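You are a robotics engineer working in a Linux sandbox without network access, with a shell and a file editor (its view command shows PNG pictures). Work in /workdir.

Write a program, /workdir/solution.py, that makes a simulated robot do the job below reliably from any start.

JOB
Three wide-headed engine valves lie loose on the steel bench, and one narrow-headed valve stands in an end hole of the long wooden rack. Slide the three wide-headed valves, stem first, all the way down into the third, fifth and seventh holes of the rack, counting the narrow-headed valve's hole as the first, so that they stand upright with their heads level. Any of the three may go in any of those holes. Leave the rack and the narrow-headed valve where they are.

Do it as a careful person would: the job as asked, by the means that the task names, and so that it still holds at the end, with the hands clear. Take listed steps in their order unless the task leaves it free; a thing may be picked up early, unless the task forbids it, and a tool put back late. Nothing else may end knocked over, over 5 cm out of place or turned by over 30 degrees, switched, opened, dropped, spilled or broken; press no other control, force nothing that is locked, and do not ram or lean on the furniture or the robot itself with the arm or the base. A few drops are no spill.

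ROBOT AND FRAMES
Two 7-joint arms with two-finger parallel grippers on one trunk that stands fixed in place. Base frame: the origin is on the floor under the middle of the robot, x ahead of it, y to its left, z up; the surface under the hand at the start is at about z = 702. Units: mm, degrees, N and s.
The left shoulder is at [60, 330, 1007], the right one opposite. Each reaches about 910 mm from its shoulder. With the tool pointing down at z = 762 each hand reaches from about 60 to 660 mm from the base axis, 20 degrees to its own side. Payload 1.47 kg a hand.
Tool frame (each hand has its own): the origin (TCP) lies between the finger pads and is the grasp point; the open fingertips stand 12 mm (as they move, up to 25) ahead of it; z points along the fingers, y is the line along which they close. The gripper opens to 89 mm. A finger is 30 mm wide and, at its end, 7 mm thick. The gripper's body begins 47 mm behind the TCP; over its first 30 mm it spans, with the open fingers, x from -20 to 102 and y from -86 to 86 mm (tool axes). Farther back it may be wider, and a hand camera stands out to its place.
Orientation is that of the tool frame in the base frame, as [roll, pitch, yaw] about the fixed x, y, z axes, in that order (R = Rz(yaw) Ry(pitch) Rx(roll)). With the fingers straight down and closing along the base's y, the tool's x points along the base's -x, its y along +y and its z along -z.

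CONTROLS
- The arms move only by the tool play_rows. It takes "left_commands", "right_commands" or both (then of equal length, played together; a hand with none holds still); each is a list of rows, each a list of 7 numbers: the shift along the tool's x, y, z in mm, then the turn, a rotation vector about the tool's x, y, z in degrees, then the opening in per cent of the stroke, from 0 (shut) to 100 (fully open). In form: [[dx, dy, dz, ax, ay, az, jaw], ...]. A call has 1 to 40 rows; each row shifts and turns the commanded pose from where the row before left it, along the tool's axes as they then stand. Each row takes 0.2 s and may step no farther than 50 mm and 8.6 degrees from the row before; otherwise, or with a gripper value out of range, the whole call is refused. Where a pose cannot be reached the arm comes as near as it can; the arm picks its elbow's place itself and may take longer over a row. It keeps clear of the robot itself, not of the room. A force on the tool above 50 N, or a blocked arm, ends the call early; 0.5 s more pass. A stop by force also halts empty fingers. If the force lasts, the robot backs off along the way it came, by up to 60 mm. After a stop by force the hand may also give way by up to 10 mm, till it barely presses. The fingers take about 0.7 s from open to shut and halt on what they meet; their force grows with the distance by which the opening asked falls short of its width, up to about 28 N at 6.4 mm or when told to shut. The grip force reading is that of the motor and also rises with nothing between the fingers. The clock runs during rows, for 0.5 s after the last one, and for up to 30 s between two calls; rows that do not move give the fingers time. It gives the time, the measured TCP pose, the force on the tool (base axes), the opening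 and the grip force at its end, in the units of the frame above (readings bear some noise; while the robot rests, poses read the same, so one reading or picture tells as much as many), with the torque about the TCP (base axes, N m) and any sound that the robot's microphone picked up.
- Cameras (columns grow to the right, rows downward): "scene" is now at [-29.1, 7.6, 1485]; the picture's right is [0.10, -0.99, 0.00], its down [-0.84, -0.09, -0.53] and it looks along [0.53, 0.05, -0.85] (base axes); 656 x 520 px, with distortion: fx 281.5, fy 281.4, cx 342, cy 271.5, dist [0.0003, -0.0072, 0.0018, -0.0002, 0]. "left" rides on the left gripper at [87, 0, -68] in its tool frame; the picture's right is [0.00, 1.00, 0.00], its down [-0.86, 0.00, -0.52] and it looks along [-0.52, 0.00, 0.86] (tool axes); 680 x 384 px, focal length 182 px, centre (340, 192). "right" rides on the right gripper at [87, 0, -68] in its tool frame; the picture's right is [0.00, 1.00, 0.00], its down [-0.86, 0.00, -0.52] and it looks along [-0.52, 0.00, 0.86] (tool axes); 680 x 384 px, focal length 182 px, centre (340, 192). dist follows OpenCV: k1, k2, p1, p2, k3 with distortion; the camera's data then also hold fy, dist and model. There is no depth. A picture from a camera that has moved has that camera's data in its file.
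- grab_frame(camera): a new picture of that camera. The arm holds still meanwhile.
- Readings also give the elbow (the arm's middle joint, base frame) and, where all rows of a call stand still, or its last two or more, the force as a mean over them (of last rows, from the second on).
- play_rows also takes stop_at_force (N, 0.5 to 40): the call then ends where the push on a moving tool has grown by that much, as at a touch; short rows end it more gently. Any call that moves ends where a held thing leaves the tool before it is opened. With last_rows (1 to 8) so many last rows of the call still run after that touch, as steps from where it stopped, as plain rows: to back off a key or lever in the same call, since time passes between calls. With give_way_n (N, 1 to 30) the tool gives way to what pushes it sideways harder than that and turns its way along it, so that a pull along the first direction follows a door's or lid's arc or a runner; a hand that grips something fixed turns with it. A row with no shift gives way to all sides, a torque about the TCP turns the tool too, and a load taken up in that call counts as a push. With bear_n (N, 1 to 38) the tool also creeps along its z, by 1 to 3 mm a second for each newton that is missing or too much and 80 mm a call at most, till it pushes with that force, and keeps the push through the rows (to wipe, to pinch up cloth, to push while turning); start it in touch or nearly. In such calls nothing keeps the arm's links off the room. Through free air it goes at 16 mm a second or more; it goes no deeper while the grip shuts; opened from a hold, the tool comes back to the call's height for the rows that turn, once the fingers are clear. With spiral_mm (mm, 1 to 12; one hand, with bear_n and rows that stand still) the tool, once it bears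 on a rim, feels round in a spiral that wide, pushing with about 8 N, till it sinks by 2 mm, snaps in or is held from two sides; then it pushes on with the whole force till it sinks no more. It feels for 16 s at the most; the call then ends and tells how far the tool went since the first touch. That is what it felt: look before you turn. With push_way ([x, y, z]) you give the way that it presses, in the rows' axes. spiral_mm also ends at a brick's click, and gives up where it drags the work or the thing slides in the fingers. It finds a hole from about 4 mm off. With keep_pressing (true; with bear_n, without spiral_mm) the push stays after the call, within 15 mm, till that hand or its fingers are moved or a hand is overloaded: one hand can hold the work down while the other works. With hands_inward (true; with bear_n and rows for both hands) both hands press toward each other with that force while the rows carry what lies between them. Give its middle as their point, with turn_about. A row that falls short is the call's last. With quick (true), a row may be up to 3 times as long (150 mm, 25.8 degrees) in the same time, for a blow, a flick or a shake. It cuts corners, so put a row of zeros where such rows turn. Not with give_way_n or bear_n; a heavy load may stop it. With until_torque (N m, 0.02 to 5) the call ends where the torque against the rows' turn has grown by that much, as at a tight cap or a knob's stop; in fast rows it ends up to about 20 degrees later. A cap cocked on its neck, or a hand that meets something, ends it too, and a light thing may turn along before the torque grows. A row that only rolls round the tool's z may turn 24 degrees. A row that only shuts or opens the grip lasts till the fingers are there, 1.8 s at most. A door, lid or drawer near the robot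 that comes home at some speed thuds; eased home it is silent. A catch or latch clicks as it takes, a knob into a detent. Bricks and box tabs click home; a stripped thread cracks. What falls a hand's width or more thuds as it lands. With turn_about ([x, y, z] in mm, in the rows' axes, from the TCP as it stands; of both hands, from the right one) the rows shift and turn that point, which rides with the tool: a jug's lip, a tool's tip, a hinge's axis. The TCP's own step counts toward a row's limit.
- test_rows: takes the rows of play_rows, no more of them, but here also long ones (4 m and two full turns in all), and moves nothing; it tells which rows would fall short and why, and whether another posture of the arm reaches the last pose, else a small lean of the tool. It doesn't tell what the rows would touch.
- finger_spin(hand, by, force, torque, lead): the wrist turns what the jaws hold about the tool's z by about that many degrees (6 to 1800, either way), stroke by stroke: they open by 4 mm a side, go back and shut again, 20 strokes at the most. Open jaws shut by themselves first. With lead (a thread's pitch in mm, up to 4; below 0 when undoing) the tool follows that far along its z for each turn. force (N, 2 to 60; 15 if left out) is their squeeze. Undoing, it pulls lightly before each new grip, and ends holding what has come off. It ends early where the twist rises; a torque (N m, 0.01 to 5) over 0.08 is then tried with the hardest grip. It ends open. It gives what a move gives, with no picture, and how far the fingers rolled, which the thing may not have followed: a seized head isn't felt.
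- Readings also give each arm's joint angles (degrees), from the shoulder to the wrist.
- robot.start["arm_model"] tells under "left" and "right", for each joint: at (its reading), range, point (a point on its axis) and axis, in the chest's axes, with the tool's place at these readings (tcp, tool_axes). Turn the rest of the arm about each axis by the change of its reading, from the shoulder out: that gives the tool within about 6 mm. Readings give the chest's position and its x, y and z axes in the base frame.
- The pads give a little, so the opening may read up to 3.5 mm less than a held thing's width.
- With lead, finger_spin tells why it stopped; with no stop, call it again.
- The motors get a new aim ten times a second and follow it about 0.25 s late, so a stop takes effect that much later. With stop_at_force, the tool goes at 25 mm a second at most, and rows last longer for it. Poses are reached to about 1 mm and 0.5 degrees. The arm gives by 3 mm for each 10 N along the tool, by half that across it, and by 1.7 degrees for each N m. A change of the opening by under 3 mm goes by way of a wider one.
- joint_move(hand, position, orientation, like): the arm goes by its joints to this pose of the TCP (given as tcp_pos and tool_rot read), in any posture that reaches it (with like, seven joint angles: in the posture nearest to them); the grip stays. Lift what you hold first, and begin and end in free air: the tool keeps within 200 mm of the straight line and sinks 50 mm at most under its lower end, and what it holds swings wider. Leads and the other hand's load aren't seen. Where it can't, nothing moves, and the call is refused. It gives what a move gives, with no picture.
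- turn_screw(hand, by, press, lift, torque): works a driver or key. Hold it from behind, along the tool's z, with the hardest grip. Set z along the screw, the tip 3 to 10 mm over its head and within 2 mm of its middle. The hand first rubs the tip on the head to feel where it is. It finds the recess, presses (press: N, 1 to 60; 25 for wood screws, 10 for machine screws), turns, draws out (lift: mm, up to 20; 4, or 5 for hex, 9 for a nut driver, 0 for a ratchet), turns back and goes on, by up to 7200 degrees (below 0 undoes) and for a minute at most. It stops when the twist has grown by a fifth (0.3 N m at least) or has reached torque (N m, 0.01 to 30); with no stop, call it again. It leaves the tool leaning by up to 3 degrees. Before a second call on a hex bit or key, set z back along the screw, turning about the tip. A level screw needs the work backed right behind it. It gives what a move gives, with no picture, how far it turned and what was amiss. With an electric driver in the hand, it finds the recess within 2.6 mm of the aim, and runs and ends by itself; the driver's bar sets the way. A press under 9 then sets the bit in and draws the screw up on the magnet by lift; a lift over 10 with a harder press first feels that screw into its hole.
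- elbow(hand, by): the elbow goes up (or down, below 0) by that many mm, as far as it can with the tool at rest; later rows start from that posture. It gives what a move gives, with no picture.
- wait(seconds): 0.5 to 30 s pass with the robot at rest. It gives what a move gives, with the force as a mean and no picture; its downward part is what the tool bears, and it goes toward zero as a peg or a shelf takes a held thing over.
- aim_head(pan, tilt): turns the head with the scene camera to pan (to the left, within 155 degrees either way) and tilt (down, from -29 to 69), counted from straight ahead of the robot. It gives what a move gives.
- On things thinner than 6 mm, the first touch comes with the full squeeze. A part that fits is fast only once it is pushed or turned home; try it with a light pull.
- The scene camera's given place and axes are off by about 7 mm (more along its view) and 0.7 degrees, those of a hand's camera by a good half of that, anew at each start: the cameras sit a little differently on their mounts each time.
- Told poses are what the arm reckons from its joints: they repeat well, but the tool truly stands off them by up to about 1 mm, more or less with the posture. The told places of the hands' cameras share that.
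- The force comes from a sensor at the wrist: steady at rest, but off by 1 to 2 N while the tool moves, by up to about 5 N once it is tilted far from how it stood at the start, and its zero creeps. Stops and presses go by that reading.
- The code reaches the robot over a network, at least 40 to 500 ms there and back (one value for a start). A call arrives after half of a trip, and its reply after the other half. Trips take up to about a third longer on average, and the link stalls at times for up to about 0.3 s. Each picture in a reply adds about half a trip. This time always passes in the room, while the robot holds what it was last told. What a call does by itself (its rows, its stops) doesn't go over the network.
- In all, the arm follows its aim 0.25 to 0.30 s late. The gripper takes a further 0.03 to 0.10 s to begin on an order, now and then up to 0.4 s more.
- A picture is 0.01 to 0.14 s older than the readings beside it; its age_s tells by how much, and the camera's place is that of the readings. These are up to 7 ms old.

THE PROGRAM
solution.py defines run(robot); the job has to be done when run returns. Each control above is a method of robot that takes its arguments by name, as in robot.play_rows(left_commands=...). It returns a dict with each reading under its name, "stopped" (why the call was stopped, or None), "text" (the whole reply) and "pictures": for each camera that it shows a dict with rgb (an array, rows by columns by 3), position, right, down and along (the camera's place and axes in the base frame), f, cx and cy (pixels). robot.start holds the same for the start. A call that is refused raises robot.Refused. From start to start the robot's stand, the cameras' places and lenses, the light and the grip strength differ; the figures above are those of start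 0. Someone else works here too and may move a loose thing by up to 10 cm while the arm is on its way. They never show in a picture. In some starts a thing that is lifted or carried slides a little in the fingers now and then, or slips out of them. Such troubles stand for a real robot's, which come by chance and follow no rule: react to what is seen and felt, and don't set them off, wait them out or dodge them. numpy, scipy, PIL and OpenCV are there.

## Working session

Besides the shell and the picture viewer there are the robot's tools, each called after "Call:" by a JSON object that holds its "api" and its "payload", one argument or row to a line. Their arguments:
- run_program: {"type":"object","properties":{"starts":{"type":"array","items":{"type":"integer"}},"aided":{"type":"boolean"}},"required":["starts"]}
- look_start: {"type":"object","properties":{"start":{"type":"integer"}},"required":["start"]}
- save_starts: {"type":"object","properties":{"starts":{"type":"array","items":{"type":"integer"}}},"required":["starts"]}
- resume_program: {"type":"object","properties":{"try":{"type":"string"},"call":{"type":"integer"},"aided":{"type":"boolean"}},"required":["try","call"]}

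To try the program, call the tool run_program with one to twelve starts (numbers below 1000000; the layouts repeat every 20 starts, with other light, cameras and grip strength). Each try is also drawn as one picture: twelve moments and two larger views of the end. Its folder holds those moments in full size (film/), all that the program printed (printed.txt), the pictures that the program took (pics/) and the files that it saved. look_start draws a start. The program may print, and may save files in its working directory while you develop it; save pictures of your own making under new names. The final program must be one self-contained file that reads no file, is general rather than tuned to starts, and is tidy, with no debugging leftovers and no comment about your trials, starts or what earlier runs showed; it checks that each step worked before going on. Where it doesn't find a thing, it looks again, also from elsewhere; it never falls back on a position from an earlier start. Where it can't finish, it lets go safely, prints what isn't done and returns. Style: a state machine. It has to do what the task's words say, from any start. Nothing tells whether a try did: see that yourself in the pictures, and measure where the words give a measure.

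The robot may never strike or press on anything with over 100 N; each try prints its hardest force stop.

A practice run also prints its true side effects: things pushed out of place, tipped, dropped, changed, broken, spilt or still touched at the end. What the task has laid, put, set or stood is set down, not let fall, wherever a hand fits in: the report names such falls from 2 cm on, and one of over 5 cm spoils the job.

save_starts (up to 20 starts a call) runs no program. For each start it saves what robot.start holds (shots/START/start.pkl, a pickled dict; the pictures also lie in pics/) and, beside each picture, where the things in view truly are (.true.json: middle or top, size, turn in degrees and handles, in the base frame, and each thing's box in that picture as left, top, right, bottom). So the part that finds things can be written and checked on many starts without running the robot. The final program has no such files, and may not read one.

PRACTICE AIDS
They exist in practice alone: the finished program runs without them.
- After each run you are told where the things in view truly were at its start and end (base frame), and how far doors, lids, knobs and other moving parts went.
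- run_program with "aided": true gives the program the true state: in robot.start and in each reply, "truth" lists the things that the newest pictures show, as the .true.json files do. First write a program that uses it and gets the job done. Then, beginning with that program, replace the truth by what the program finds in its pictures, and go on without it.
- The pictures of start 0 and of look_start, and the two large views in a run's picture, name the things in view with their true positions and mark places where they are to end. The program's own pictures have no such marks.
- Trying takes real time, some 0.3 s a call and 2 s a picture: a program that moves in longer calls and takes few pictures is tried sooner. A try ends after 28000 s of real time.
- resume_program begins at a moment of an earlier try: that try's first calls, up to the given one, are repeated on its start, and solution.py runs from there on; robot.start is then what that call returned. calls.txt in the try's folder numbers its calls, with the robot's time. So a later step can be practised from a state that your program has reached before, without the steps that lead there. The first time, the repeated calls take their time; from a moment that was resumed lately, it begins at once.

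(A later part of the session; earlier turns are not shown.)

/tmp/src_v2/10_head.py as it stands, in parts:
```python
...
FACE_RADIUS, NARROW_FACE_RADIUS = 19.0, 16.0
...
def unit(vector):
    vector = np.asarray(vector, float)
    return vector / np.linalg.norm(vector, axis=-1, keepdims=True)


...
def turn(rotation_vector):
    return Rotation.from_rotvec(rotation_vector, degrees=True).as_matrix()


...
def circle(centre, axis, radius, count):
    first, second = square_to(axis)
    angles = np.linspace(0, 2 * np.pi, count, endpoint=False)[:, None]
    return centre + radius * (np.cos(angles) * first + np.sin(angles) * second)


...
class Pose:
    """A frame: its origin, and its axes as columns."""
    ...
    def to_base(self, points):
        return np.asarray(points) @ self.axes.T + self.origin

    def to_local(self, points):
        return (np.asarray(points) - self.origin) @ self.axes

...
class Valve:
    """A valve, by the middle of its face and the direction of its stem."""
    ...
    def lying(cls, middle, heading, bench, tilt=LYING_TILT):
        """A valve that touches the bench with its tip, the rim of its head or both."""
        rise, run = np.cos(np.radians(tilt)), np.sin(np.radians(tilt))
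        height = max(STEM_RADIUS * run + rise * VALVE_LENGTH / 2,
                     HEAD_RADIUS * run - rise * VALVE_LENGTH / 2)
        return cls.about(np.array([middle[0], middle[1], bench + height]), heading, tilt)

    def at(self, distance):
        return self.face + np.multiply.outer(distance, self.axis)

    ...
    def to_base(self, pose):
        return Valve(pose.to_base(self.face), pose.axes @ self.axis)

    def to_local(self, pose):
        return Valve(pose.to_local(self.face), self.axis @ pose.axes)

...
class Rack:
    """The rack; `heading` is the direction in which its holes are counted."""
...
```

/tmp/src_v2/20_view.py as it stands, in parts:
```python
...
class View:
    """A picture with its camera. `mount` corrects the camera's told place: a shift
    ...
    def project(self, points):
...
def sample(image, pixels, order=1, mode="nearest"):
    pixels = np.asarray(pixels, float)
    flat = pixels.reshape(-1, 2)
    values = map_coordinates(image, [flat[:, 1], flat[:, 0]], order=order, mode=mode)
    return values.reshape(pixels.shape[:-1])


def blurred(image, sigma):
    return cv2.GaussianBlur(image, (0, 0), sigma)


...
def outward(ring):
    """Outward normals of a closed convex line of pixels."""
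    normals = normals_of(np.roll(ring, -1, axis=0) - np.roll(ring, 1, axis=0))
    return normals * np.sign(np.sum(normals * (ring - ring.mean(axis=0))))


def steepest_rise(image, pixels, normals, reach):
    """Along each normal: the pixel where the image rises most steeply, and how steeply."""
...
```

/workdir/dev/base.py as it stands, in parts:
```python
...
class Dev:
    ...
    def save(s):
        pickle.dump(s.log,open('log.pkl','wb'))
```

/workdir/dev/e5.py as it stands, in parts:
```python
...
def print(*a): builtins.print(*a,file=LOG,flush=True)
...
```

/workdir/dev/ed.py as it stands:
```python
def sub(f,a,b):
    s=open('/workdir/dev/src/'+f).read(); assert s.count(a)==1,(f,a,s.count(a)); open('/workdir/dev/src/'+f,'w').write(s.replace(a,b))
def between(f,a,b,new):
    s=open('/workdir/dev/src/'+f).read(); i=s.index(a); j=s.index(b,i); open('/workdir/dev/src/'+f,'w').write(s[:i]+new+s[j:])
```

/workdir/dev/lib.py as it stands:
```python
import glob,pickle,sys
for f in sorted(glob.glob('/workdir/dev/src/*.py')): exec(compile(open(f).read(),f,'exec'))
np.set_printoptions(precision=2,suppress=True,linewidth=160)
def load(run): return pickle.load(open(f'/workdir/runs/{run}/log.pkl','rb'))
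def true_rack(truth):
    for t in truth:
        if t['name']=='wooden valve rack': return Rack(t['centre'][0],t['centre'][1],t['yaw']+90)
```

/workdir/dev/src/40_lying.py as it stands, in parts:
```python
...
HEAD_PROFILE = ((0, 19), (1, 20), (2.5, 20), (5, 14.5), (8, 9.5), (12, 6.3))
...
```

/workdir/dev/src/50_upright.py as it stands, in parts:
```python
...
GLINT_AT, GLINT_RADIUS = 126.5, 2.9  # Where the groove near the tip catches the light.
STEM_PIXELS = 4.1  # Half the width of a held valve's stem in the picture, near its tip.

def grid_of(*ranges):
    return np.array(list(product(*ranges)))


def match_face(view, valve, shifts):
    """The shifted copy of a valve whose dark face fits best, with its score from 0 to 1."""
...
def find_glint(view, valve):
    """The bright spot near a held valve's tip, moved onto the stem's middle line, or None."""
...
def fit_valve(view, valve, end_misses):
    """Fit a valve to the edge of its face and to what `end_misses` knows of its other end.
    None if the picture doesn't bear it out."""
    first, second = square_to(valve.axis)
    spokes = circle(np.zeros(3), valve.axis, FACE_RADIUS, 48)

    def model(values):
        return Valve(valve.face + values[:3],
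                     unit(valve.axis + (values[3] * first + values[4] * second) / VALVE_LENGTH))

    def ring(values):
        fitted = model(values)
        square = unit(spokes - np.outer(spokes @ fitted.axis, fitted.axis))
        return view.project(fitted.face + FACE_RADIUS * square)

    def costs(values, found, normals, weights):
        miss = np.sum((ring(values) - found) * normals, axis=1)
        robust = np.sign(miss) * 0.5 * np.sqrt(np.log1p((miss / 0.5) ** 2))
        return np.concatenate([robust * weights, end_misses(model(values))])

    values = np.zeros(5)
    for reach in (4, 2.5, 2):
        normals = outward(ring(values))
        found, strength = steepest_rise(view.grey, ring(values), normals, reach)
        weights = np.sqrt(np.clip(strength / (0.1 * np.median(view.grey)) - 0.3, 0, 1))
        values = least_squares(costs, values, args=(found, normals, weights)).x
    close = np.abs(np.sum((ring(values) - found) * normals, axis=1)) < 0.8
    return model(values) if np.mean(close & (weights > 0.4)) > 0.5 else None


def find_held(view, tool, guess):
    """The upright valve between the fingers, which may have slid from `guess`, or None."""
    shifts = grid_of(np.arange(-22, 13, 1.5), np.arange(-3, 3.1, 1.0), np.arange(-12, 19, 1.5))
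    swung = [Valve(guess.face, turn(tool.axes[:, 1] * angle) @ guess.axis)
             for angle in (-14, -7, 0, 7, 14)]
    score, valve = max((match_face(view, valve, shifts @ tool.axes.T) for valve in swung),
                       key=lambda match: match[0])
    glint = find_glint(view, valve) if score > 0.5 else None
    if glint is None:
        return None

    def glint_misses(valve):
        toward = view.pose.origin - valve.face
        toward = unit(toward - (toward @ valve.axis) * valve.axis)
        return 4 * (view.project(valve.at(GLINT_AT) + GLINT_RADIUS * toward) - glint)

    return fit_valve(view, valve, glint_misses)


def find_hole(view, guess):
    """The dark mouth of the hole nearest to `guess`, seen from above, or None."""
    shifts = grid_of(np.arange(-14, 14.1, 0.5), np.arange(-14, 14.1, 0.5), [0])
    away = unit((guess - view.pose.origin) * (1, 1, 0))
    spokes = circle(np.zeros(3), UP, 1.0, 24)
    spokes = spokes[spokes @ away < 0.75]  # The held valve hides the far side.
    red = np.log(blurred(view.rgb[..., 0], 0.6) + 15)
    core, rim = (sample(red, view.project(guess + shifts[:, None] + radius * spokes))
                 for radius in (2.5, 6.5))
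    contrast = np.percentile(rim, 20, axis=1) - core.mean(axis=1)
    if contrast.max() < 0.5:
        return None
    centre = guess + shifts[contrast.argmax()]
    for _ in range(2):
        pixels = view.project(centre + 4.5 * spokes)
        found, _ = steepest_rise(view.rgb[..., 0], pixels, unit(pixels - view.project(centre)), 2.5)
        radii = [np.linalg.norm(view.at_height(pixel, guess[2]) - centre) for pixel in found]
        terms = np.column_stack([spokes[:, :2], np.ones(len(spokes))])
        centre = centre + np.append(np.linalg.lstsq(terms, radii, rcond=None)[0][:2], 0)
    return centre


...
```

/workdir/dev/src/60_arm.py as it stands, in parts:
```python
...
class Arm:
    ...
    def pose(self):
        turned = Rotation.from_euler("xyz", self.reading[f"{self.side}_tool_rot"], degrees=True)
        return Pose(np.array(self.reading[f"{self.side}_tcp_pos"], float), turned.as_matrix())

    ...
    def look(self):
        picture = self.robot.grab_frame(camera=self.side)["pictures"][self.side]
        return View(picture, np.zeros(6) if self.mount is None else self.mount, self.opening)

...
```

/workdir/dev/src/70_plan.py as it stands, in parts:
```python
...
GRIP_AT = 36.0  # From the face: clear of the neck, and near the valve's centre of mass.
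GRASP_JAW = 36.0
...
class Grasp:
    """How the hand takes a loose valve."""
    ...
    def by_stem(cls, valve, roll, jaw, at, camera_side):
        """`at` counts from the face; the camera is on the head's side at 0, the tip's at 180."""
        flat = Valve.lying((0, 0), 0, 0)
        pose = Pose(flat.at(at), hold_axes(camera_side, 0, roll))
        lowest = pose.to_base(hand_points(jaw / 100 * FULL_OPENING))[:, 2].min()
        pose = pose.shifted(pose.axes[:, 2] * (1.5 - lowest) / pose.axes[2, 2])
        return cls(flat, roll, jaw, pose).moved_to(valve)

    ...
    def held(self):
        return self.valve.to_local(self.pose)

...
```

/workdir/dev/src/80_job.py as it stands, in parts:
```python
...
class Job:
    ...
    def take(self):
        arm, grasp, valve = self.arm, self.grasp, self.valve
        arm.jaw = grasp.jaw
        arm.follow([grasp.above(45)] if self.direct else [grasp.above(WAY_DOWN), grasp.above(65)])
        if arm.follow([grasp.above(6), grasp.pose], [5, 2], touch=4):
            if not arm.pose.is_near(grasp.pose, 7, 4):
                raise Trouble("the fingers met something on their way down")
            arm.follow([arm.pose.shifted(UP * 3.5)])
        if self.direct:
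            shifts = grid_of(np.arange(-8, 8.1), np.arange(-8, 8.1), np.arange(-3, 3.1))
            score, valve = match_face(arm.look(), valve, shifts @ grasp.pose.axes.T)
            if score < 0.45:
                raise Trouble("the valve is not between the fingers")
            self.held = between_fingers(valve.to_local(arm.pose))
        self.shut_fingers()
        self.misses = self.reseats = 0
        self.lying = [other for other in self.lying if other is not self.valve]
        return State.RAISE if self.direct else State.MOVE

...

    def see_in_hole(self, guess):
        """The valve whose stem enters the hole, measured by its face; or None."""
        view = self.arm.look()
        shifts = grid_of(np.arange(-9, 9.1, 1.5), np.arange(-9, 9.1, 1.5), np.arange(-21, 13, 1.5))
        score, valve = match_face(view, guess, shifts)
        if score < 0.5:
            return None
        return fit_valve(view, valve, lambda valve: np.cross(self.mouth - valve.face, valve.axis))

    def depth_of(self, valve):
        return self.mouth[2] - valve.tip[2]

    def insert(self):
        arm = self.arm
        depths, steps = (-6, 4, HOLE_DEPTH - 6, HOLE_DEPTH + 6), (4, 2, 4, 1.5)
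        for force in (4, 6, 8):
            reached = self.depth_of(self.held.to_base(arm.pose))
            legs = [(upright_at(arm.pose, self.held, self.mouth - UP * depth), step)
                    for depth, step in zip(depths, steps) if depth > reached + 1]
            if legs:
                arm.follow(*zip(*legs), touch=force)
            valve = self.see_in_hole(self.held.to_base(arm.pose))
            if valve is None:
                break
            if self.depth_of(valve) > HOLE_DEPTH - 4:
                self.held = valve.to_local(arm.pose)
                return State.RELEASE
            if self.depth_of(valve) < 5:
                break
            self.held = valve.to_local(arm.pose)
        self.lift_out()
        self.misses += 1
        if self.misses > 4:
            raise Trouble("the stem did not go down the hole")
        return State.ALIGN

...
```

View /tmp/o.png

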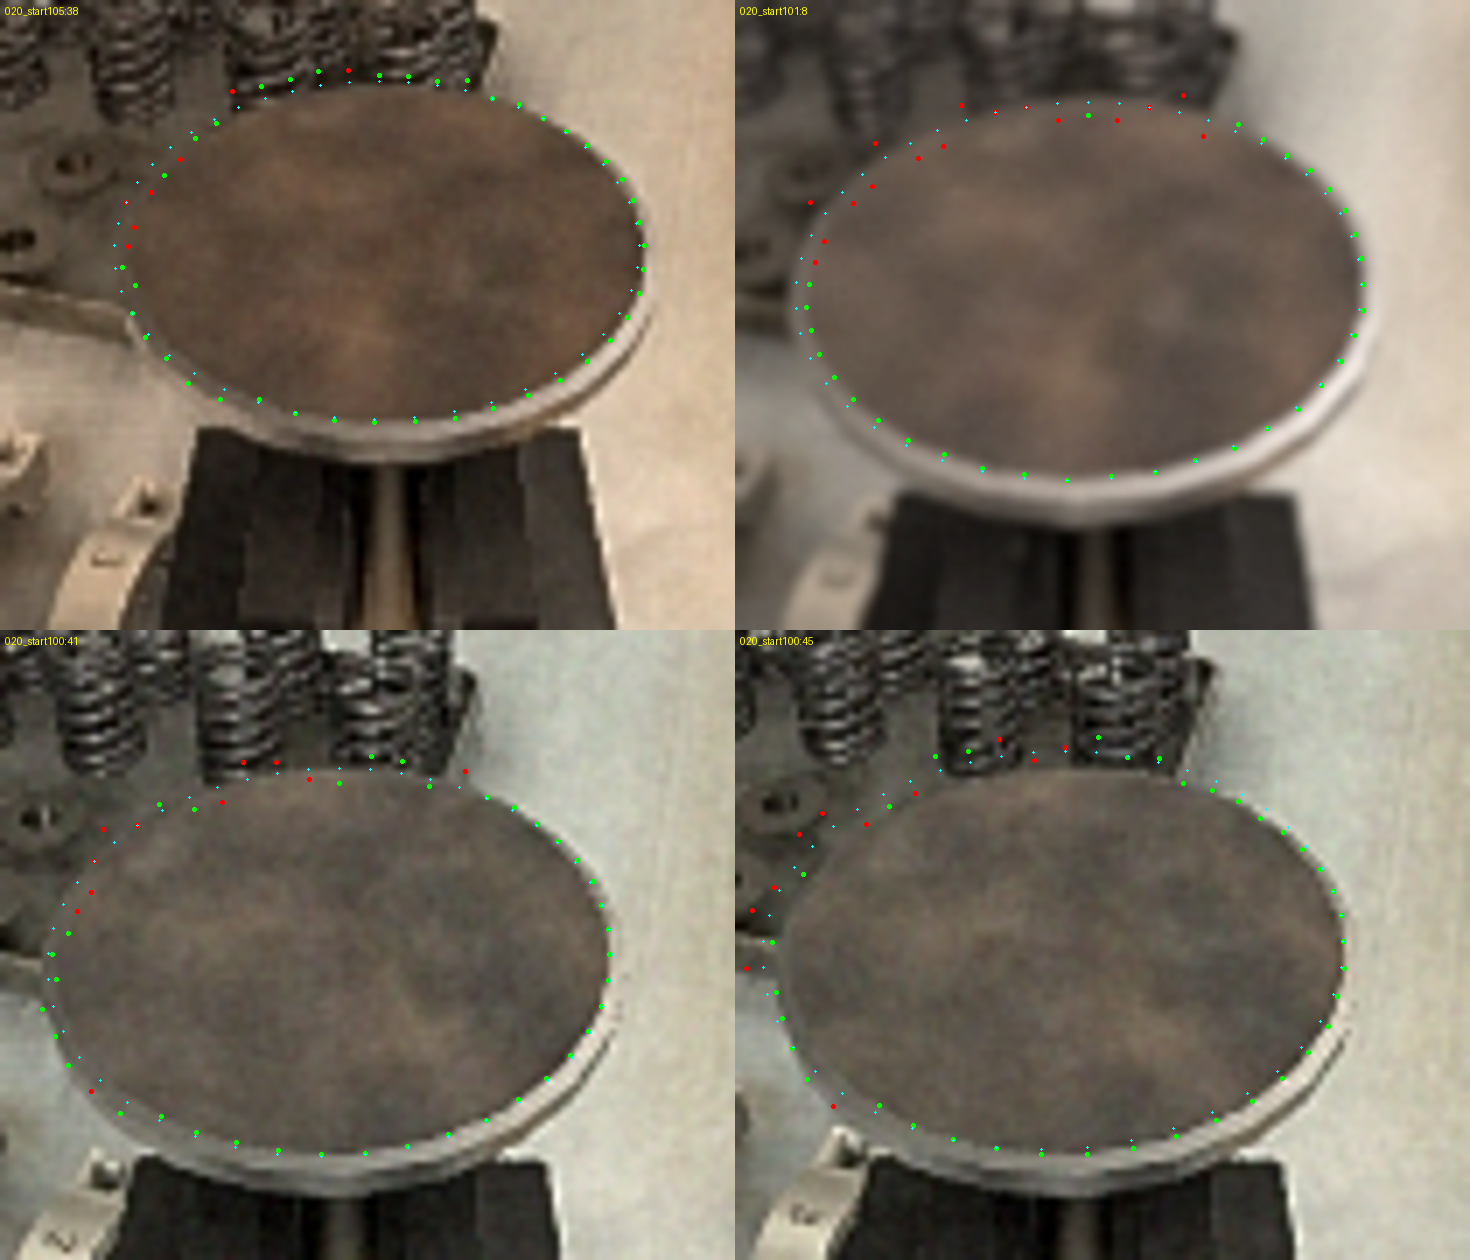

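```bash
cd /workdir/dev; cp -r src /tmp/src_v3; cat > t_face.py <<'E'
"""held fit on real + cluttered pictures. usage: t_face.py [ref] """
exec(open('/workdir/dev/lib.py').read())
import time,os
S=[p for p in pickle.load(open('/workdir/dev/held.pkl','rb')) if p['tag'] in('carry','align') and p['mount'] is not None]
S=[p for k,p in enumerate(S) if not p['run'].startswith('009') or k%6==0]
def setup(p,rgb=None):
    c=p['cam']; pic=p['pic'] if rgb is None else dict(p['pic'],rgb=rgb)
    v=View(pic,p['mount'],p['state'][c+'_opening'])
    tool=Pose(np.array(p['state'][c+'_tcp_pos']),Rotation.from_euler('xyz',p['state'][c+'_tool_rot'],degrees=True).as_matrix())
    return v,tool,Valve(*p['held']).to_base(tool)
def clutter(p,v,f,rng):
    rings=np.vstack([circle(f.at(s),f.axis,r,64) for s,r in HEAD_PROFILE[:4]])
    px=v.project(rings); K=8
    m=np.zeros((384*K//2,680*K//2),np.uint8); cv2.fillConvexPoly(m,cv2.convexHull(np.round((px+.5)*K/2-.5).astype(np.int32)),255)
    m=blurred(cv2.resize(m,(680,384),interpolation=cv2.INTER_AREA).astype(np.float32)/255,0.5)
    m=np.maximum(m,1-v.clear); m[int(px[:,1].max())-8:]=1
    c=v.project(f.face).astype(int); dark=cv2.blur(v.grey,(90,60))[35:120,60:620].copy()
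    dark[:,200:360][55:]=999
    order=np.argsort(dark.ravel()); k=order[rng.integers(0,len(order)//8)]; r0,c0=np.unravel_index(k,dark.shape)
    bg=np.roll(v.rgb,(c[1]-r0-35,c[0]-c0-60),(0,1))
    return (v.rgb*m[...,None]+bg*(1-m[...,None])).astype(np.uint8)
if __name__=='__main__':
    t=time.time(); R={}
    for p in S:
        v,tool,g=setup(p); f=find_held(v,tool,g); R[p['run'],p['i']]=f and f.to_local(tool)
    print(len(S),'real; none:',[f'{k[0]}:{k[1]}' for k,f in R.items() if f is None],'%.2fs each'%((time.time()-t)/len(S)))
    if 'ref' in sys.argv: pickle.dump({k:f and (f.face,f.axis) for k,f in R.items()},open('/tmp/ref_held.pkl','wb'))
    ref={k:f and Valve(*f) for k,f in pickle.load(open('/tmp/ref_held.pkl','rb')).items()}
    d=[(np.abs(f.tip-ref[k].tip).max(),k) for k,f in R.items() if f and ref[k]]
    print('vs ref',np.percentile([x[0] for x in d],[50,90,99]),[(round(x,1),f'{k[0]}:{k[1]}') for x,k in d if x>1.2])
    J=[]
    for a,b in zip(S,S[1:]):
        fa,fb=R[a['run'],a['i']],R[b['run'],b['i']]
        if a['hold']==b['hold'] and b['i']==a['i']+1 and fa and fb: J.append((*np.abs(fa.tip-fb.tip),np.degrees(np.arccos(min(1,fa.axis@fb.axis))),f"{b['run']}:{b['i']}"))
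    print('step to step tip xyz, angle 50/90:',np.percentile([j[:4] for j in J],[50,90],axis=0).ravel(),[(j[4],round(j[3],1)) for j in J if j[3]>1.0])
    rng=np.random.default_rng(0); E=[]; none=0; bad=[]
    for p in S[::2]:
        f=R[p['run'],p['i']]
        if not f: continue
        v,tool,g=setup(p); fb=f.to_base(tool); rgb=clutter(p,v,fb,rng); v2,_,_=setup(p,rgb)
        g=Valve(fb.face+tool.axes@(rng.normal(0,1,3)*(3,.5,3)),turn(tool.axes[:,1]*rng.normal(0,3))@fb.axis)
        h=find_held(v2,tool,g)
        if h is None: none+=1; bad.append(rgb); continue
        h=h.to_local(tool); E.append((*np.abs(h.tip-f.tip),np.degrees(np.arccos(min(1,h.axis@f.axis)))))
        if E[-1][3]>1: bad.append(rgb)
    E=np.array(E); print('clutter: none',none,'of',none+len(E),'err 50/90/100',np.percentile(E,[50,90,100],axis=0).ravel(),'angle>1:',(E[:,3]>1).sum())
    pickle.dump(bad,open('/tmp/bad.pkl','wb'))
E
time python3 t_face.py ref
```

```text
307 real; none: ['010_start0:29', '020_start100:41', '020_start100:43', '020_start100:47', '020_start100:52', '020_start101:8', '020_start101:9', '020_start101:10', '020_start101:11', '020_start101:12', '020_start101:13', '020_start101:14', '020_start101:22', '020_start101:23', '020_start101:24', '020_start101:25', '020_start101:26', '020_start101:27', '020_start101:28', '020_start101:34', '020_start101:35', '020_start101:36', '020_start101:37', '020_start101:38', '020_start101:39', '020_start105:9', '020_start105:11', '020_start105:38', '020_start105:39', '020_start105:40', '020_start105:41', '020_start105:42', '020_start105:43'] 0.10s each
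vs ref [0. 0. 0.] []
step to step tip xyz, angle 50/90: [0.25 0.19 0.18 0.07 0.86 0.5  0.53 0.24] [('020_start100:45', np.float64(12.9)), ('020_start100:46', np.float64(13.4))]
clutter: none 3 of 135 err 50/90/100 [0.25 0.01 0.12 0.04 0.53 0.03 0.26 0.12 1.08 0.04 0.58 0.25] angle>1: 0
real	0m48.568s
user	0m43.698s
sys	0m5.182s
```

```bash
cd /workdir/dev; python3 - <<'E'
exec(open('/workdir/dev/ed.py').read())
between('50_upright.py','def match_face','def find_glint','''def match_face(view, valve, shifts):
    """The shifted copy of a valve whose smooth dark face fits best, with its score up to 1."""
    ring = circle(valve.face, valve.axis, FACE_RADIUS, 40)
    normals = outward(view.project(ring))
    pixels = view.project(ring + shifts[:, None])
    outer, inner, deeper = (sample(view.shade, pixels + by * normals) for by in (1.5, -1.5, -4.5))
    rise = outer - inner - np.abs(inner - deeper)
    scores = np.clip(rise / 0.2, -0.1, 1).mean(axis=1) + 0.05 * rise.mean(axis=1)
    return scores.max(), Valve(valve.face + shifts[scores.argmax()], valve.axis)


''')
E
cat ed.py; sed -n 14,30p src/50_upright.py
python3 - <<'E'
s=open('/workdir/dev/t_face.py').read()
s=s.replace("    return (v.rgb*m","    r,q=c[1],c[0]; bg=np.clip(bg*(v.grey[r-8:r+8,q-15:q+15].mean()/np.percentile(bg[r-30:r+10,q-45:q+45],rng.uniform(10,45))),0,255)\n    return (v.rgb*m")
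open('/workdir/dev/t_face.py','w').write(s)
E
python3 t_face.py
```

```text
def sub(f,a,b):
    s=open('/workdir/dev/src/'+f).read(); assert s.count(a)==1,(f,a,s.count(a)); open('/workdir/dev/src/'+f,'w').write(s.replace(a,b))
def between(f,a,b,new):
    s=open('/workdir/dev/src/'+f).read(); i=s.index(a); j=s.index(b,i); open('/workdir/dev/src/'+f,'w').write(s[:i]+new+s[j:])
    """The shifted copy of a valve whose smooth dark face fits best, with its score up to 1."""
    ring = circle(valve.face, valve.axis, FACE_RADIUS, 40)
    normals = outward(view.project(ring))
    pixels = view.project(ring + shifts[:, None])
    outer, inner, deeper = (sample(view.shade, pixels + by * normals) for by in (1.5, -1.5, -4.5))
    rise = outer - inner - np.abs(inner - deeper)
    scores = np.clip(rise / 0.2, -0.1, 1).mean(axis=1) + 0.05 * rise.mean(axis=1)
    return scores.max(), Valve(valve.face + shifts[scores.argmax()], valve.axis)


def find_glint(view, valve):
    """The bright spot near a held valve's tip, moved onto the stem's middle line, or None."""
    window = np.round(view.project(valve.at(GLINT_AT))) + grid_of(range(-2, 3), range(-28, 19))
    around = np.array([(-2.5, 0), (2.5, 0), (-2, -2), (2, -2), (0, -3), (0, -6)])
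    contrast = sample(view.grey, window) - sample(view.grey, window[:, None] + around).max(axis=1)
    if contrast.max() < 0.12 * np.median(view.grey):
        return None
307 real; none: ['020_start100:45', '020_start100:52'] 0.12s each
vs ref [0.   0.   0.02] [(np.float64(1.4), '020_start100:44'), (np.float64(2.4), '020_start100:54')]
step to step tip xyz, angle 50/90: [0.25 0.19 0.18 0.07 0.85 0.44 0.54 0.25] []
clutter: none 7 of 152 err 50/90/100 [0.49 0.01 0.24 0.09 0.89 0.02 0.41 0.18 1.16 0.04 0.55 0.38] angle>1: 0
```

```bash
cd /workdir/dev; python3 - <<'E'
exec(open('/workdir/dev/ed.py').read())
sub('50_upright.py','''        found, strength = steepest_rise(view.grey, ring(values), normals, reach)
''','''        found, strength = steepest_rise(view.grey, ring(values), normals, reach)
        strength -= np.ptp(sample(view.grey, [found - by * normals for by in (2, 3, 4)]), axis=0)
''')
sub('50_upright.py','''    return model(values) if np.mean(close & (weights > 0.4)) > 0.5 else None''','''    global SHARE; SHARE = np.mean(close & (weights > 0.4))
    return model(values) if np.mean(close & (weights > 0.4)) > 0.38 else None''')
sub('50_upright.py','''    glint = find_glint(view, valve) if score > 0.5 else None''','''    global SCORE; SCORE = score
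    glint = find_glint(view, valve) if score > 0.35 else None''')
s=open('/workdir/dev/t_face.py').read()
s=s.replace("R[p['run'],p['i']]=f and f.to_local(tool)","R[p['run'],p['i']]=f and f.to_local(tool); Q.append((SCORE,SHARE))").replace("R={}","R={}; Q=[]")
s=s.replace("    if 'ref' in","    print('score,share pct 0/2/10/50',np.percentile(Q,[0,2,10,50],axis=0).ravel())\n    if 'ref' in")
open('/workdir/dev/t_face.py','w').write(s)
E
python3 t_face.py
```

```text
307 real; none: ['020_start100:52'] 0.12s each
score,share pct 0/2/10/50 [0.44 0.46 0.53 0.54 0.57 0.65 0.89 0.96]
vs ref [0.01 0.05 1.4 ] [(np.float64(1.2), '020_start100:42'), (np.float64(1.9), '020_start100:44'), (np.float64(23.5), '020_start100:45'), (np.float64(2.8), '020_start100:54')]
step to step tip xyz, angle 50/90: [0.24 0.19 0.18 0.07 0.75 0.46 0.52 0.23] [('020_start100:45', np.float64(10.5)), ('020_start100:46', np.float64(10.4))]
clutter: none 4 of 153 err 50/90/100 [ 0.54  0.01  0.25  0.09  0.96  0.02  0.45  0.19  6.7   1.56 39.23 10.67] angle>1: 1
```

```bash
cd /workdir/dev; cat > /tmp/q.py <<'E'
__name__='x'
exec(open('/workdir/dev/t_face.py').read())
A=[];G=[]
for p in S:
    v,tool,g=setup(p); f=find_held(v,tool,g)
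    if not f: continue
    a,b=f.to_local(tool),g.to_local(tool)
    sw=np.degrees(np.arcsin(a.axis[2])-np.arcsin(b.axis[2]))
    gp=v.project(f.at(GLINT_AT)); 
    window = np.round(gp) + grid_of(range(-2, 3), range(-55, 40))
    around = np.array([(-2.5, 0), (2.5, 0), (-2, -2), (2, -2), (0, -3), (0, -6)])
    c = (sample(v.grey, window) - sample(v.grey, window[:, None] + around).max(axis=1))/np.median(v.grey)
    near=np.abs(window[:,1]-gp[1]-2)<5
    G.append((c[near].max(),c[~near].max()))
    if c[~near].max()>0.6*c[near].max(): print(p['run'],p['i'],G[-1],window[~near][c[~near].argmax()]-gp)
    A.append((sw,*(a.face-b.face),gp[1]-v.project(g.at(GLINT_AT))[1]))
print(np.percentile(A,[0,1,5,50,95,99,100],axis=0)); print(np.percentile(G,[0,1,5,50,95,99,100],axis=0))
E
python3 /tmp/q.py; python3 v_tip.py 020_start100:52 020_start100:45 020_start100:54 020_start100:44
```

```text
009_start1 85 (np.float32(0.2130584), np.float32(0.15292099)) [ 0.23 10.62]
020_start100 45 (np.float32(0.124060154), np.float32(1.8684212)) [-2.26 38.22]
[[-13.36 -14.61  -1.73  -1.49 -33.2 ]
 [ -1.7   -6.11  -1.24  -1.06 -14.03]
 [ -0.91  -1.77  -0.52  -0.44  -1.03]
 [ -0.06  -0.25   0.09   0.27   0.06]
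 [  0.21   0.41   1.16   3.26   1.45]
 [  3.81   0.96   1.82  12.72   2.43]
 [  9.93   1.15   4.09  17.81  34.11]]
[[0.12 0.04]
 [0.22 0.04]
 [0.52 0.05]
 [1.06 0.07]
 [1.74 0.15]
 [1.88 0.21]
 [2.02 1.87]]
020_start100:52 face score 0.44 glint [334.96 314.09] None median 91.666664
020_start100:45 face score 0.44 glint [334.95 314.48] [-102.49    1.28   58.29] median 88.666664
020_start100:54 face score 0.53 glint [334.83 313.66] [-93.45  -0.2   18.77] median 98.666664
020_start100:44 face score 0.52 glint [334.8  314.48] [-94.55  -0.45  19.15] median 95.0
```

View /tmp/o.png

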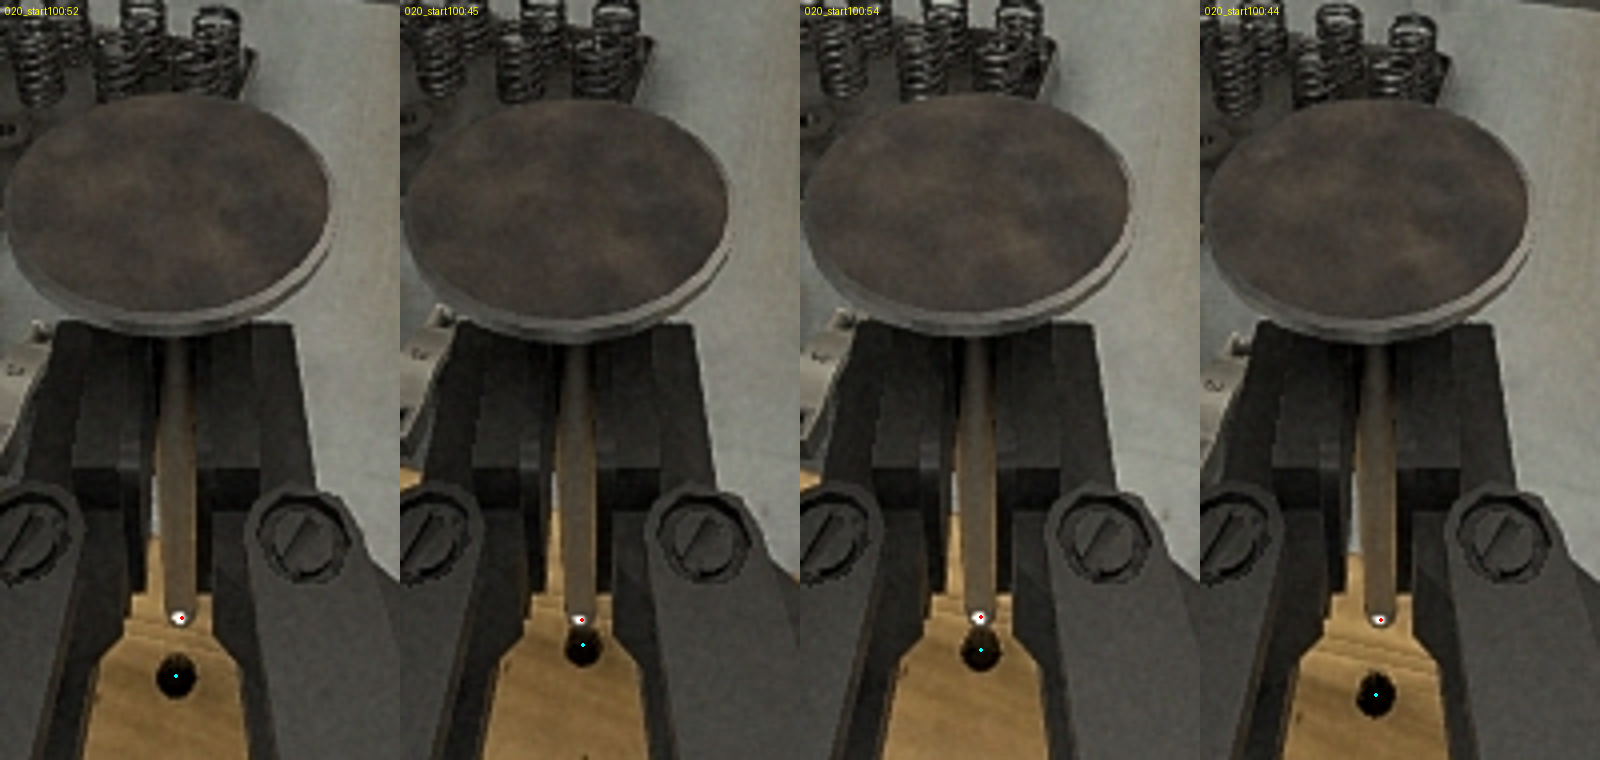

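```bash
cd /workdir/dev; python3 - <<'E'
exec(open('/workdir/dev/ed.py').read())
sub('50_upright.py','grid_of(range(-2, 3), range(-28, 19))','grid_of(range(-3, 4), range(-50, 40))')
sub('50_upright.py','contrast.max() < 0.12 * np.median(view.grey)','contrast.max() < 0.15 * np.median(view.grey)')
between('50_upright.py','def find_held','def find_hole','''def find_held(view, tool, guess):
    """The upright valve between the fingers, which may have slid from `guess`, or None."""
    glint = find_glint(view, guess)
    if glint is None:
        return None

    def glint_misses(valve):
        toward = view.pose.origin - valve.face
        toward = unit(toward - (toward @ valve.axis) * valve.axis)
        return 4 * (view.project(valve.at(GLINT_AT) + GLINT_RADIUS * toward) - glint)

    valve = guess
    for reach, step in (((22, 3, 18), 1.5), ((3, 1.5, 3), 0.75)):
        swung = [Valve(valve.face, turn(tool.axes[:, 1] * angle) @ valve.axis)
                 for angle in range(-25, 26)]
        valve = min(swung, key=lambda valve: abs(glint_misses(valve)[1]))
        score, valve = match_face(view, valve, box_of(reach, step) @ tool.axes.T)
    global SCORE; SCORE = score
    return fit_valve(view, valve, glint_misses) if score > 0.35 else None


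''')
sub('50_upright.py','''def match_face''','''def box_of(reach, step):
    """Offsets that fill a box which reaches that far along each axis."""
    return step * grid_of(*(range(-count, count + 1) for count in np.int32(np.divide(reach, step))))


def match_face''')
E
python3 t_face.py
```

```text
307 real; none: [] 0.05s each
score,share pct 0/2/10/50 [0.5  0.52 0.56 0.56 0.59 0.65 0.9  0.96]
vs ref [0.01 0.05 1.33] [(np.float64(1.9), '020_start100:44'), (np.float64(25.0), '020_start100:45'), (np.float64(2.8), '020_start100:54')]
step to step tip xyz, angle 50/90: [0.24 0.19 0.18 0.07 0.73 0.45 0.51 0.23] []
clutter: none 0 of 154 err 50/90/100 [0.52 0.01 0.25 0.1  0.9  0.02 0.43 0.18 1.18 0.04 0.55 0.3 ] angle>1: 0
```

```bash
cd /workdir/dev; cat > t_inhole.py <<'E'
__name__='x'
exec(open('/workdir/dev/t_face.py').read())
import os
old={}; exec(''.join(open(f).read() for f in sorted(glob.glob('/tmp/src_v3/*.py'))),old)
A=pickle.load(open('/workdir/dev/held.pkl','rb'))
Q=[]; rng=np.random.default_rng(0); C=[]
shifts = grid_of(np.arange(-9, 9.1, 1.5), np.arange(-9, 9.1, 1.5), np.arange(-21, 13, 1.5))
for p in A:
    if p['tag'] not in('insert','release') or p['mount'] is None: continue
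    v,tool,g=setup(p); r=Rack(*p['rack']); mouth=g.at((g.face[2]-r.top)/-g.axis[2])
    ends=lambda valve: np.cross(mouth - valve.face, valve.axis)
    s,m=match_face(v,g,shifts); f=fit_valve(v,m,ends); sh=SHARE
    s0,m0=old['match_face'](v,g,shifts); f0=old['fit_valve'](v,m0,ends)
    d=np.linalg.norm(f.face-f0.face) if f and f0 else -1
    Q.append((s,sh,s0,d))
    if d<0 or d>1 or s<0.5: print(p['run'],p['i'],p['tag'],np.array(Q[-1]))
    if f and len(Q)%2:
        v2,_,_=setup(p,clutter(p,v,f,rng)); s,m=match_face(v2,g,shifts); h=fit_valve(v2,m,ends)
        C.append((s,SHARE,*(np.abs(h.face-f.face) if h else (9,9,9)),abs(h.tilt-f.tilt) if h else 9))
print(len(Q),np.percentile(Q,[0,2,10,50,100],axis=0)); print(np.percentile(C,[0,2,10,50,90,100],axis=0))
T=[]
for run in sorted(os.listdir('/workdir/runs')):
    if run<'008' : continue
    for i,p in enumerate(load(run)):
        if p['tag']!='take': continue
        c=p['cam']; v=View(p['pic'],p['mount'],p['state'][c+'_opening'])
        tool=Pose(np.array(p['state'][c+'_tcp_pos']),Rotation.from_euler('xyz',p['state'][c+'_tool_rot'],degrees=True).as_matrix())
        if tool.axes[2,2]>-0.995: continue
        gr=Grasp.by_stem(Valve.lying((0,0),0,0),0,GRASP_JAW,GRIP_AT,0); g=gr.held.to_base(tool)
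        sh=grid_of(np.arange(-8, 8.1), np.arange(-8, 8.1), np.arange(-3, 3.1))@tool.axes.T
        s,m=match_face(v,g,sh); s0,m0=old['match_face'](v,g,sh); T.append((s,s0,np.linalg.norm(m.face-m0.face)))
        if s<.6 or T[-1][2]>2.5: print(run,i,np.array(T[-1]))
print(len(T),np.percentile(T,[0,2,10,50,90,100],axis=0))
E
python3 t_inhole.py
```

```text
016_start3 19 release [0.45 0.85 0.55 4.97]
276 [[0.45 0.65 0.55 0.  ]
 [0.62 0.73 0.62 0.  ]
 [0.75 0.81 0.77 0.  ]
 [0.92 0.98 0.94 0.  ]
 [1.03 1.   1.04 4.97]]
[[0.51 0.6  0.   0.   0.   0.  ]
 [0.54 0.71 0.02 0.01 0.02 0.01]
 [0.61 0.77 0.08 0.02 0.11 0.02]
 [0.78 0.9  0.32 0.07 0.44 0.12]
 [0.97 1.   0.59 0.16 0.8  0.35]
 [1.04 1.   0.83 0.22 1.12 0.51]]
010_start0 6 [0.59 0.57 0.  ]
010_start0 27 [0.56 0.54 0.  ]
010_start7 28 [0.56 0.56 0.  ]
010_start8 26 [0.6 0.6 0. ]
011_start1 52 [0.61 0.6  3.32]
011_start6 31 [0.56 0.59 0.  ]Traceback (most recent call last):
  File "/workdir/dev/t_inhole.py", line 24, in <module>
    for i,p in enumerate(load(run)):
                         ~~~~^^^^^
  File "<string>", line 4, in load
FileNotFoundError: [Errno 2] No such file or directory: '/workdir/runs/013_start3/log.pkl'
```

```bash
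cd /workdir/dev; sed -i "s/    if run<'008' : continue/    if run<'008' or not os.path.exists(f'\/workdir\/runs\/{run}\/log.pkl'): continue/" t_inhole.py; python3 t_inhole.py | tail -22; python3 v_fit.py 016_start3:18 016_start3:19 | grep median; grep -n -B3 -A3 "p19" ../runs/016_start3/log.txt | cut -c1-200
```

```text
010_start0 6 [0.59 0.57 0.  ]
010_start0 27 [0.56 0.54 0.  ]
010_start7 28 [0.56 0.56 0.  ]
010_start8 26 [0.6 0.6 0. ]
011_start1 52 [0.61 0.6  3.32]
011_start6 31 [0.56 0.59 0.  ]
020_start100 9 [0.55 0.57 1.41]
020_start101 6 [0.48 0.48 1.  ]
020_start101 17 [0.52 0.52 0.  ]
020_start101 20 [0.51 0.49 1.41]
020_start101 31 [0.52 0.5  0.  ]
020_start101 42 [0.49 0.46 0.  ]
020_start101 52 [0.58 0.55 0.  ]
020_start103 6 [0.53 0.56 0.  ]
020_start103 14 [0.51 0.51 0.  ]
020_start105 6 [0.56 0.56 0.  ]
135 [[0.48 0.46 0.  ]
 [0.51 0.5  0.  ]
 [0.59 0.57 0.  ]
 [0.78 0.78 0.  ]
 [0.98 0.98 1.41]
 [1.03 1.03 3.32]]
016_start3:18 median 86.666664 
016_start3:19 median 89.666664 
19-108 align>INSERT p16-17 cpu0 face [34.4 -0.3  7. ] tip [-95.8  -0.8  21.2] mid [477.5 -75.6 842.7] tilt 0.2 true [479.0, -76.0, 843.0] t1 mouth [477.3 -75.6] off [-2.5  2.1]
20-   stop: stopped in row 28 (left hand): the force on the tool changed by as much as was asked; the  [466.5, -74.1, 807.5] [-0.2, 0.4, 0.6]
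21-116 insert>RELEASE p18-18 cpu0 face [34.3 -0.5  7. ] tip [-95.8  -1.5  21.5] mid [477.1 -75.9 775.3] tilt 0.5 true [478.0, -77.0, 776.0] t0 J [  31   39   29  132 -140   85  158]
22:120 release>RESEAT p19-19 cpu0 true [483.0, -78.0, 776.0] t4
23-125 reseat>ALIGN p20-19 cpu0 
24-127 align>INSERT p20-21 cpu0 face [33.2 -0.2 14.7] tip [-97.7  -0.6  19.2] mid [477.7 -75.9 842.6] tilt 0.3 true [479.0, -76.0, 843.0] t1 mouth [477.2 -75.6] off [-2.6  2.1]
25-   stop: stopped in row 27 (left hand): the force on the tool changed by as much as was asked; the  [462.0, -72.5, 808.0] [-0.4, 0.1, 0.4]
```

View /tmp/o.png

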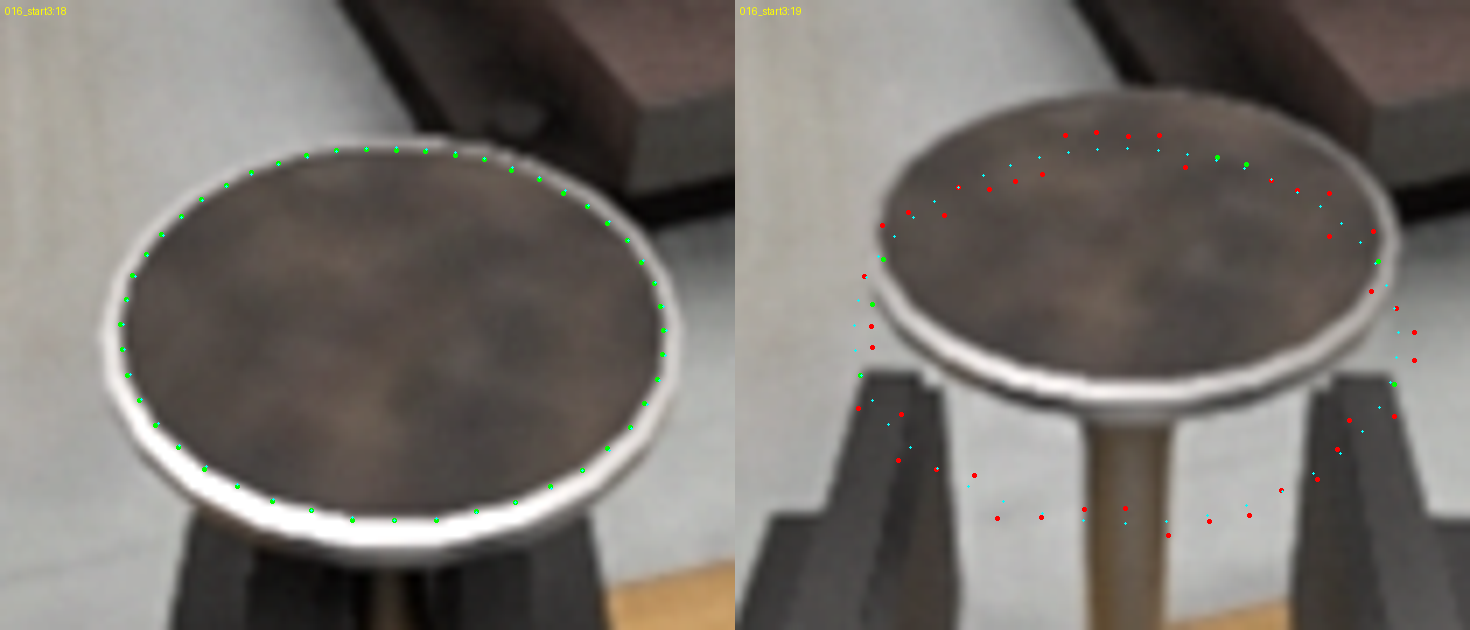

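```bash
cd /workdir/dev; python3 - <<'E'
exec(open('/workdir/dev/ed.py').read())
sub('50_upright.py','def find_hole','''def find_in_hole(view, guess, mouth):
    """The valve whose stem enters the hole at `mouth`, measured by its face; or None."""
    valve = guess
    for reach, step in (((12, 12, 21), 1.5), ((5, 5, 7), 1.0)):
        valve = Valve(valve.face, unit(mouth - valve.face))
        score, valve = match_face(view, valve, box_of(reach, step))
    global SCORE; SCORE = score
    if score < FAINT_FACE:
        return None
    return fit_valve(view, valve, lambda valve: np.cross(mouth - valve.face, valve.axis))


def find_hole''')
sub('50_upright.py','if score > 0.35 else None','if score > FAINT_FACE else None')
sub('50_upright.py','STEM_PIXELS = 4.1','FAINT_FACE = 0.38  # The least score, or share of its edge, by which a face counts as seen.\nSTEM_PIXELS = 4.1')
sub('50_upright.py','(weights > 0.4)) > 0.38 else','(weights > 0.4)) > FAINT_FACE else')
between('80_job.py','    def see_in_hole','    def depth_of','''    def see_in_hole(self):
        return find_in_hole(self.arm.look(), self.held.to_base(self.arm.pose), self.mouth)

''')
s=open('src/80_job.py').read().replace('self.see_in_hole(self.held.to_base(arm.pose))','self.see_in_hole()'); open('src/80_job.py','w').write(s)
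sub('80_job.py','''            shifts = grid_of(np.arange(-8, 8.1), np.arange(-8, 8.1), np.arange(-3, 3.1))
            score, valve = match_face(arm.look(), valve, shifts @ grasp.pose.axes.T)
            if score < 0.45:''','''            score, valve = match_face(arm.look(), valve, box_of((8, 8, 3), 1) @ grasp.pose.axes.T)
            if score < FAINT_FACE:''')
s=open('t_inhole.py').read()
s=s.replace("s,m=match_face(v,g,shifts); f=fit_valve(v,m,ends); sh=SHARE","f=find_in_hole(v,g,mouth); s,sh=SCORE,SHARE").replace("s,m=match_face(v2,g,shifts); h=fit_valve(v2,m,ends)","h=find_in_hole(v2,g,mouth); s=SCORE").replace("np.array(Q[-1]))","np.array(Q[-1]),f and (f.tilt,f.face),f0 and (f0.tilt,f0.face))")
s=s[:s.index('T=[]')]
open('t_inhole.py','w').write(s)
E
python3 t_inhole.py
```

```text
016_start3 19 release [0.77 0.85 0.55 4.96] (np.float64(5.524827155539098), array([485.64, -78.8 , 841.68])) (np.float64(2.8781407544209285), array([481.33, -77.51, 843.78]))
276 [[0.63 0.65 0.55 0.  ]
 [0.69 0.73 0.62 0.  ]
 [0.79 0.81 0.77 0.  ]
 [0.97 0.98 0.94 0.  ]
 [1.04 1.   1.04 4.96]]
[[0.57 0.6  0.   0.   0.   0.  ]
 [0.61 0.71 0.02 0.01 0.02 0.01]
 [0.66 0.77 0.08 0.02 0.11 0.02]
 [0.81 0.9  0.31 0.06 0.44 0.11]
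 [1.   1.   0.59 0.16 0.8  0.35]
 [1.04 1.   0.82 0.22 1.12 0.51]]
```

```bash
cd /workdir/dev; ls ../shots | tr '\n' ' '; python3 - <<'E'
import pickle,numpy as np,glob
from PIL import Image, ImageDraw
ims=[]
for s in range(20):
    d=pickle.load(open(f'/workdir/shots/{s}/start.pkl','rb'))
    for c in('left','right'):
        im=Image.fromarray(d['pictures'][c]['rgb']).crop((325,284,355,384)).resize((75,400),Image.NEAREST); dr=ImageDraw.Draw(im); dr.text((2,2),f'{s}{c[0]}',fill='red')
        for r in range(300,384,20): dr.line((0,(r-284)*4,10,(r-284)*4),fill='blue')
        ims.append(im)
W=Image.new('RGB',(80*20,810))
for k,im in enumerate(ims): W.paste(im,(k%20*80,k//20*405))
W.save('/tmp/o.png')
E
```

```text
0 1 10 11 12 13 14 15 16 17 18 19 2 3 4 5 6 7 8 9 
```

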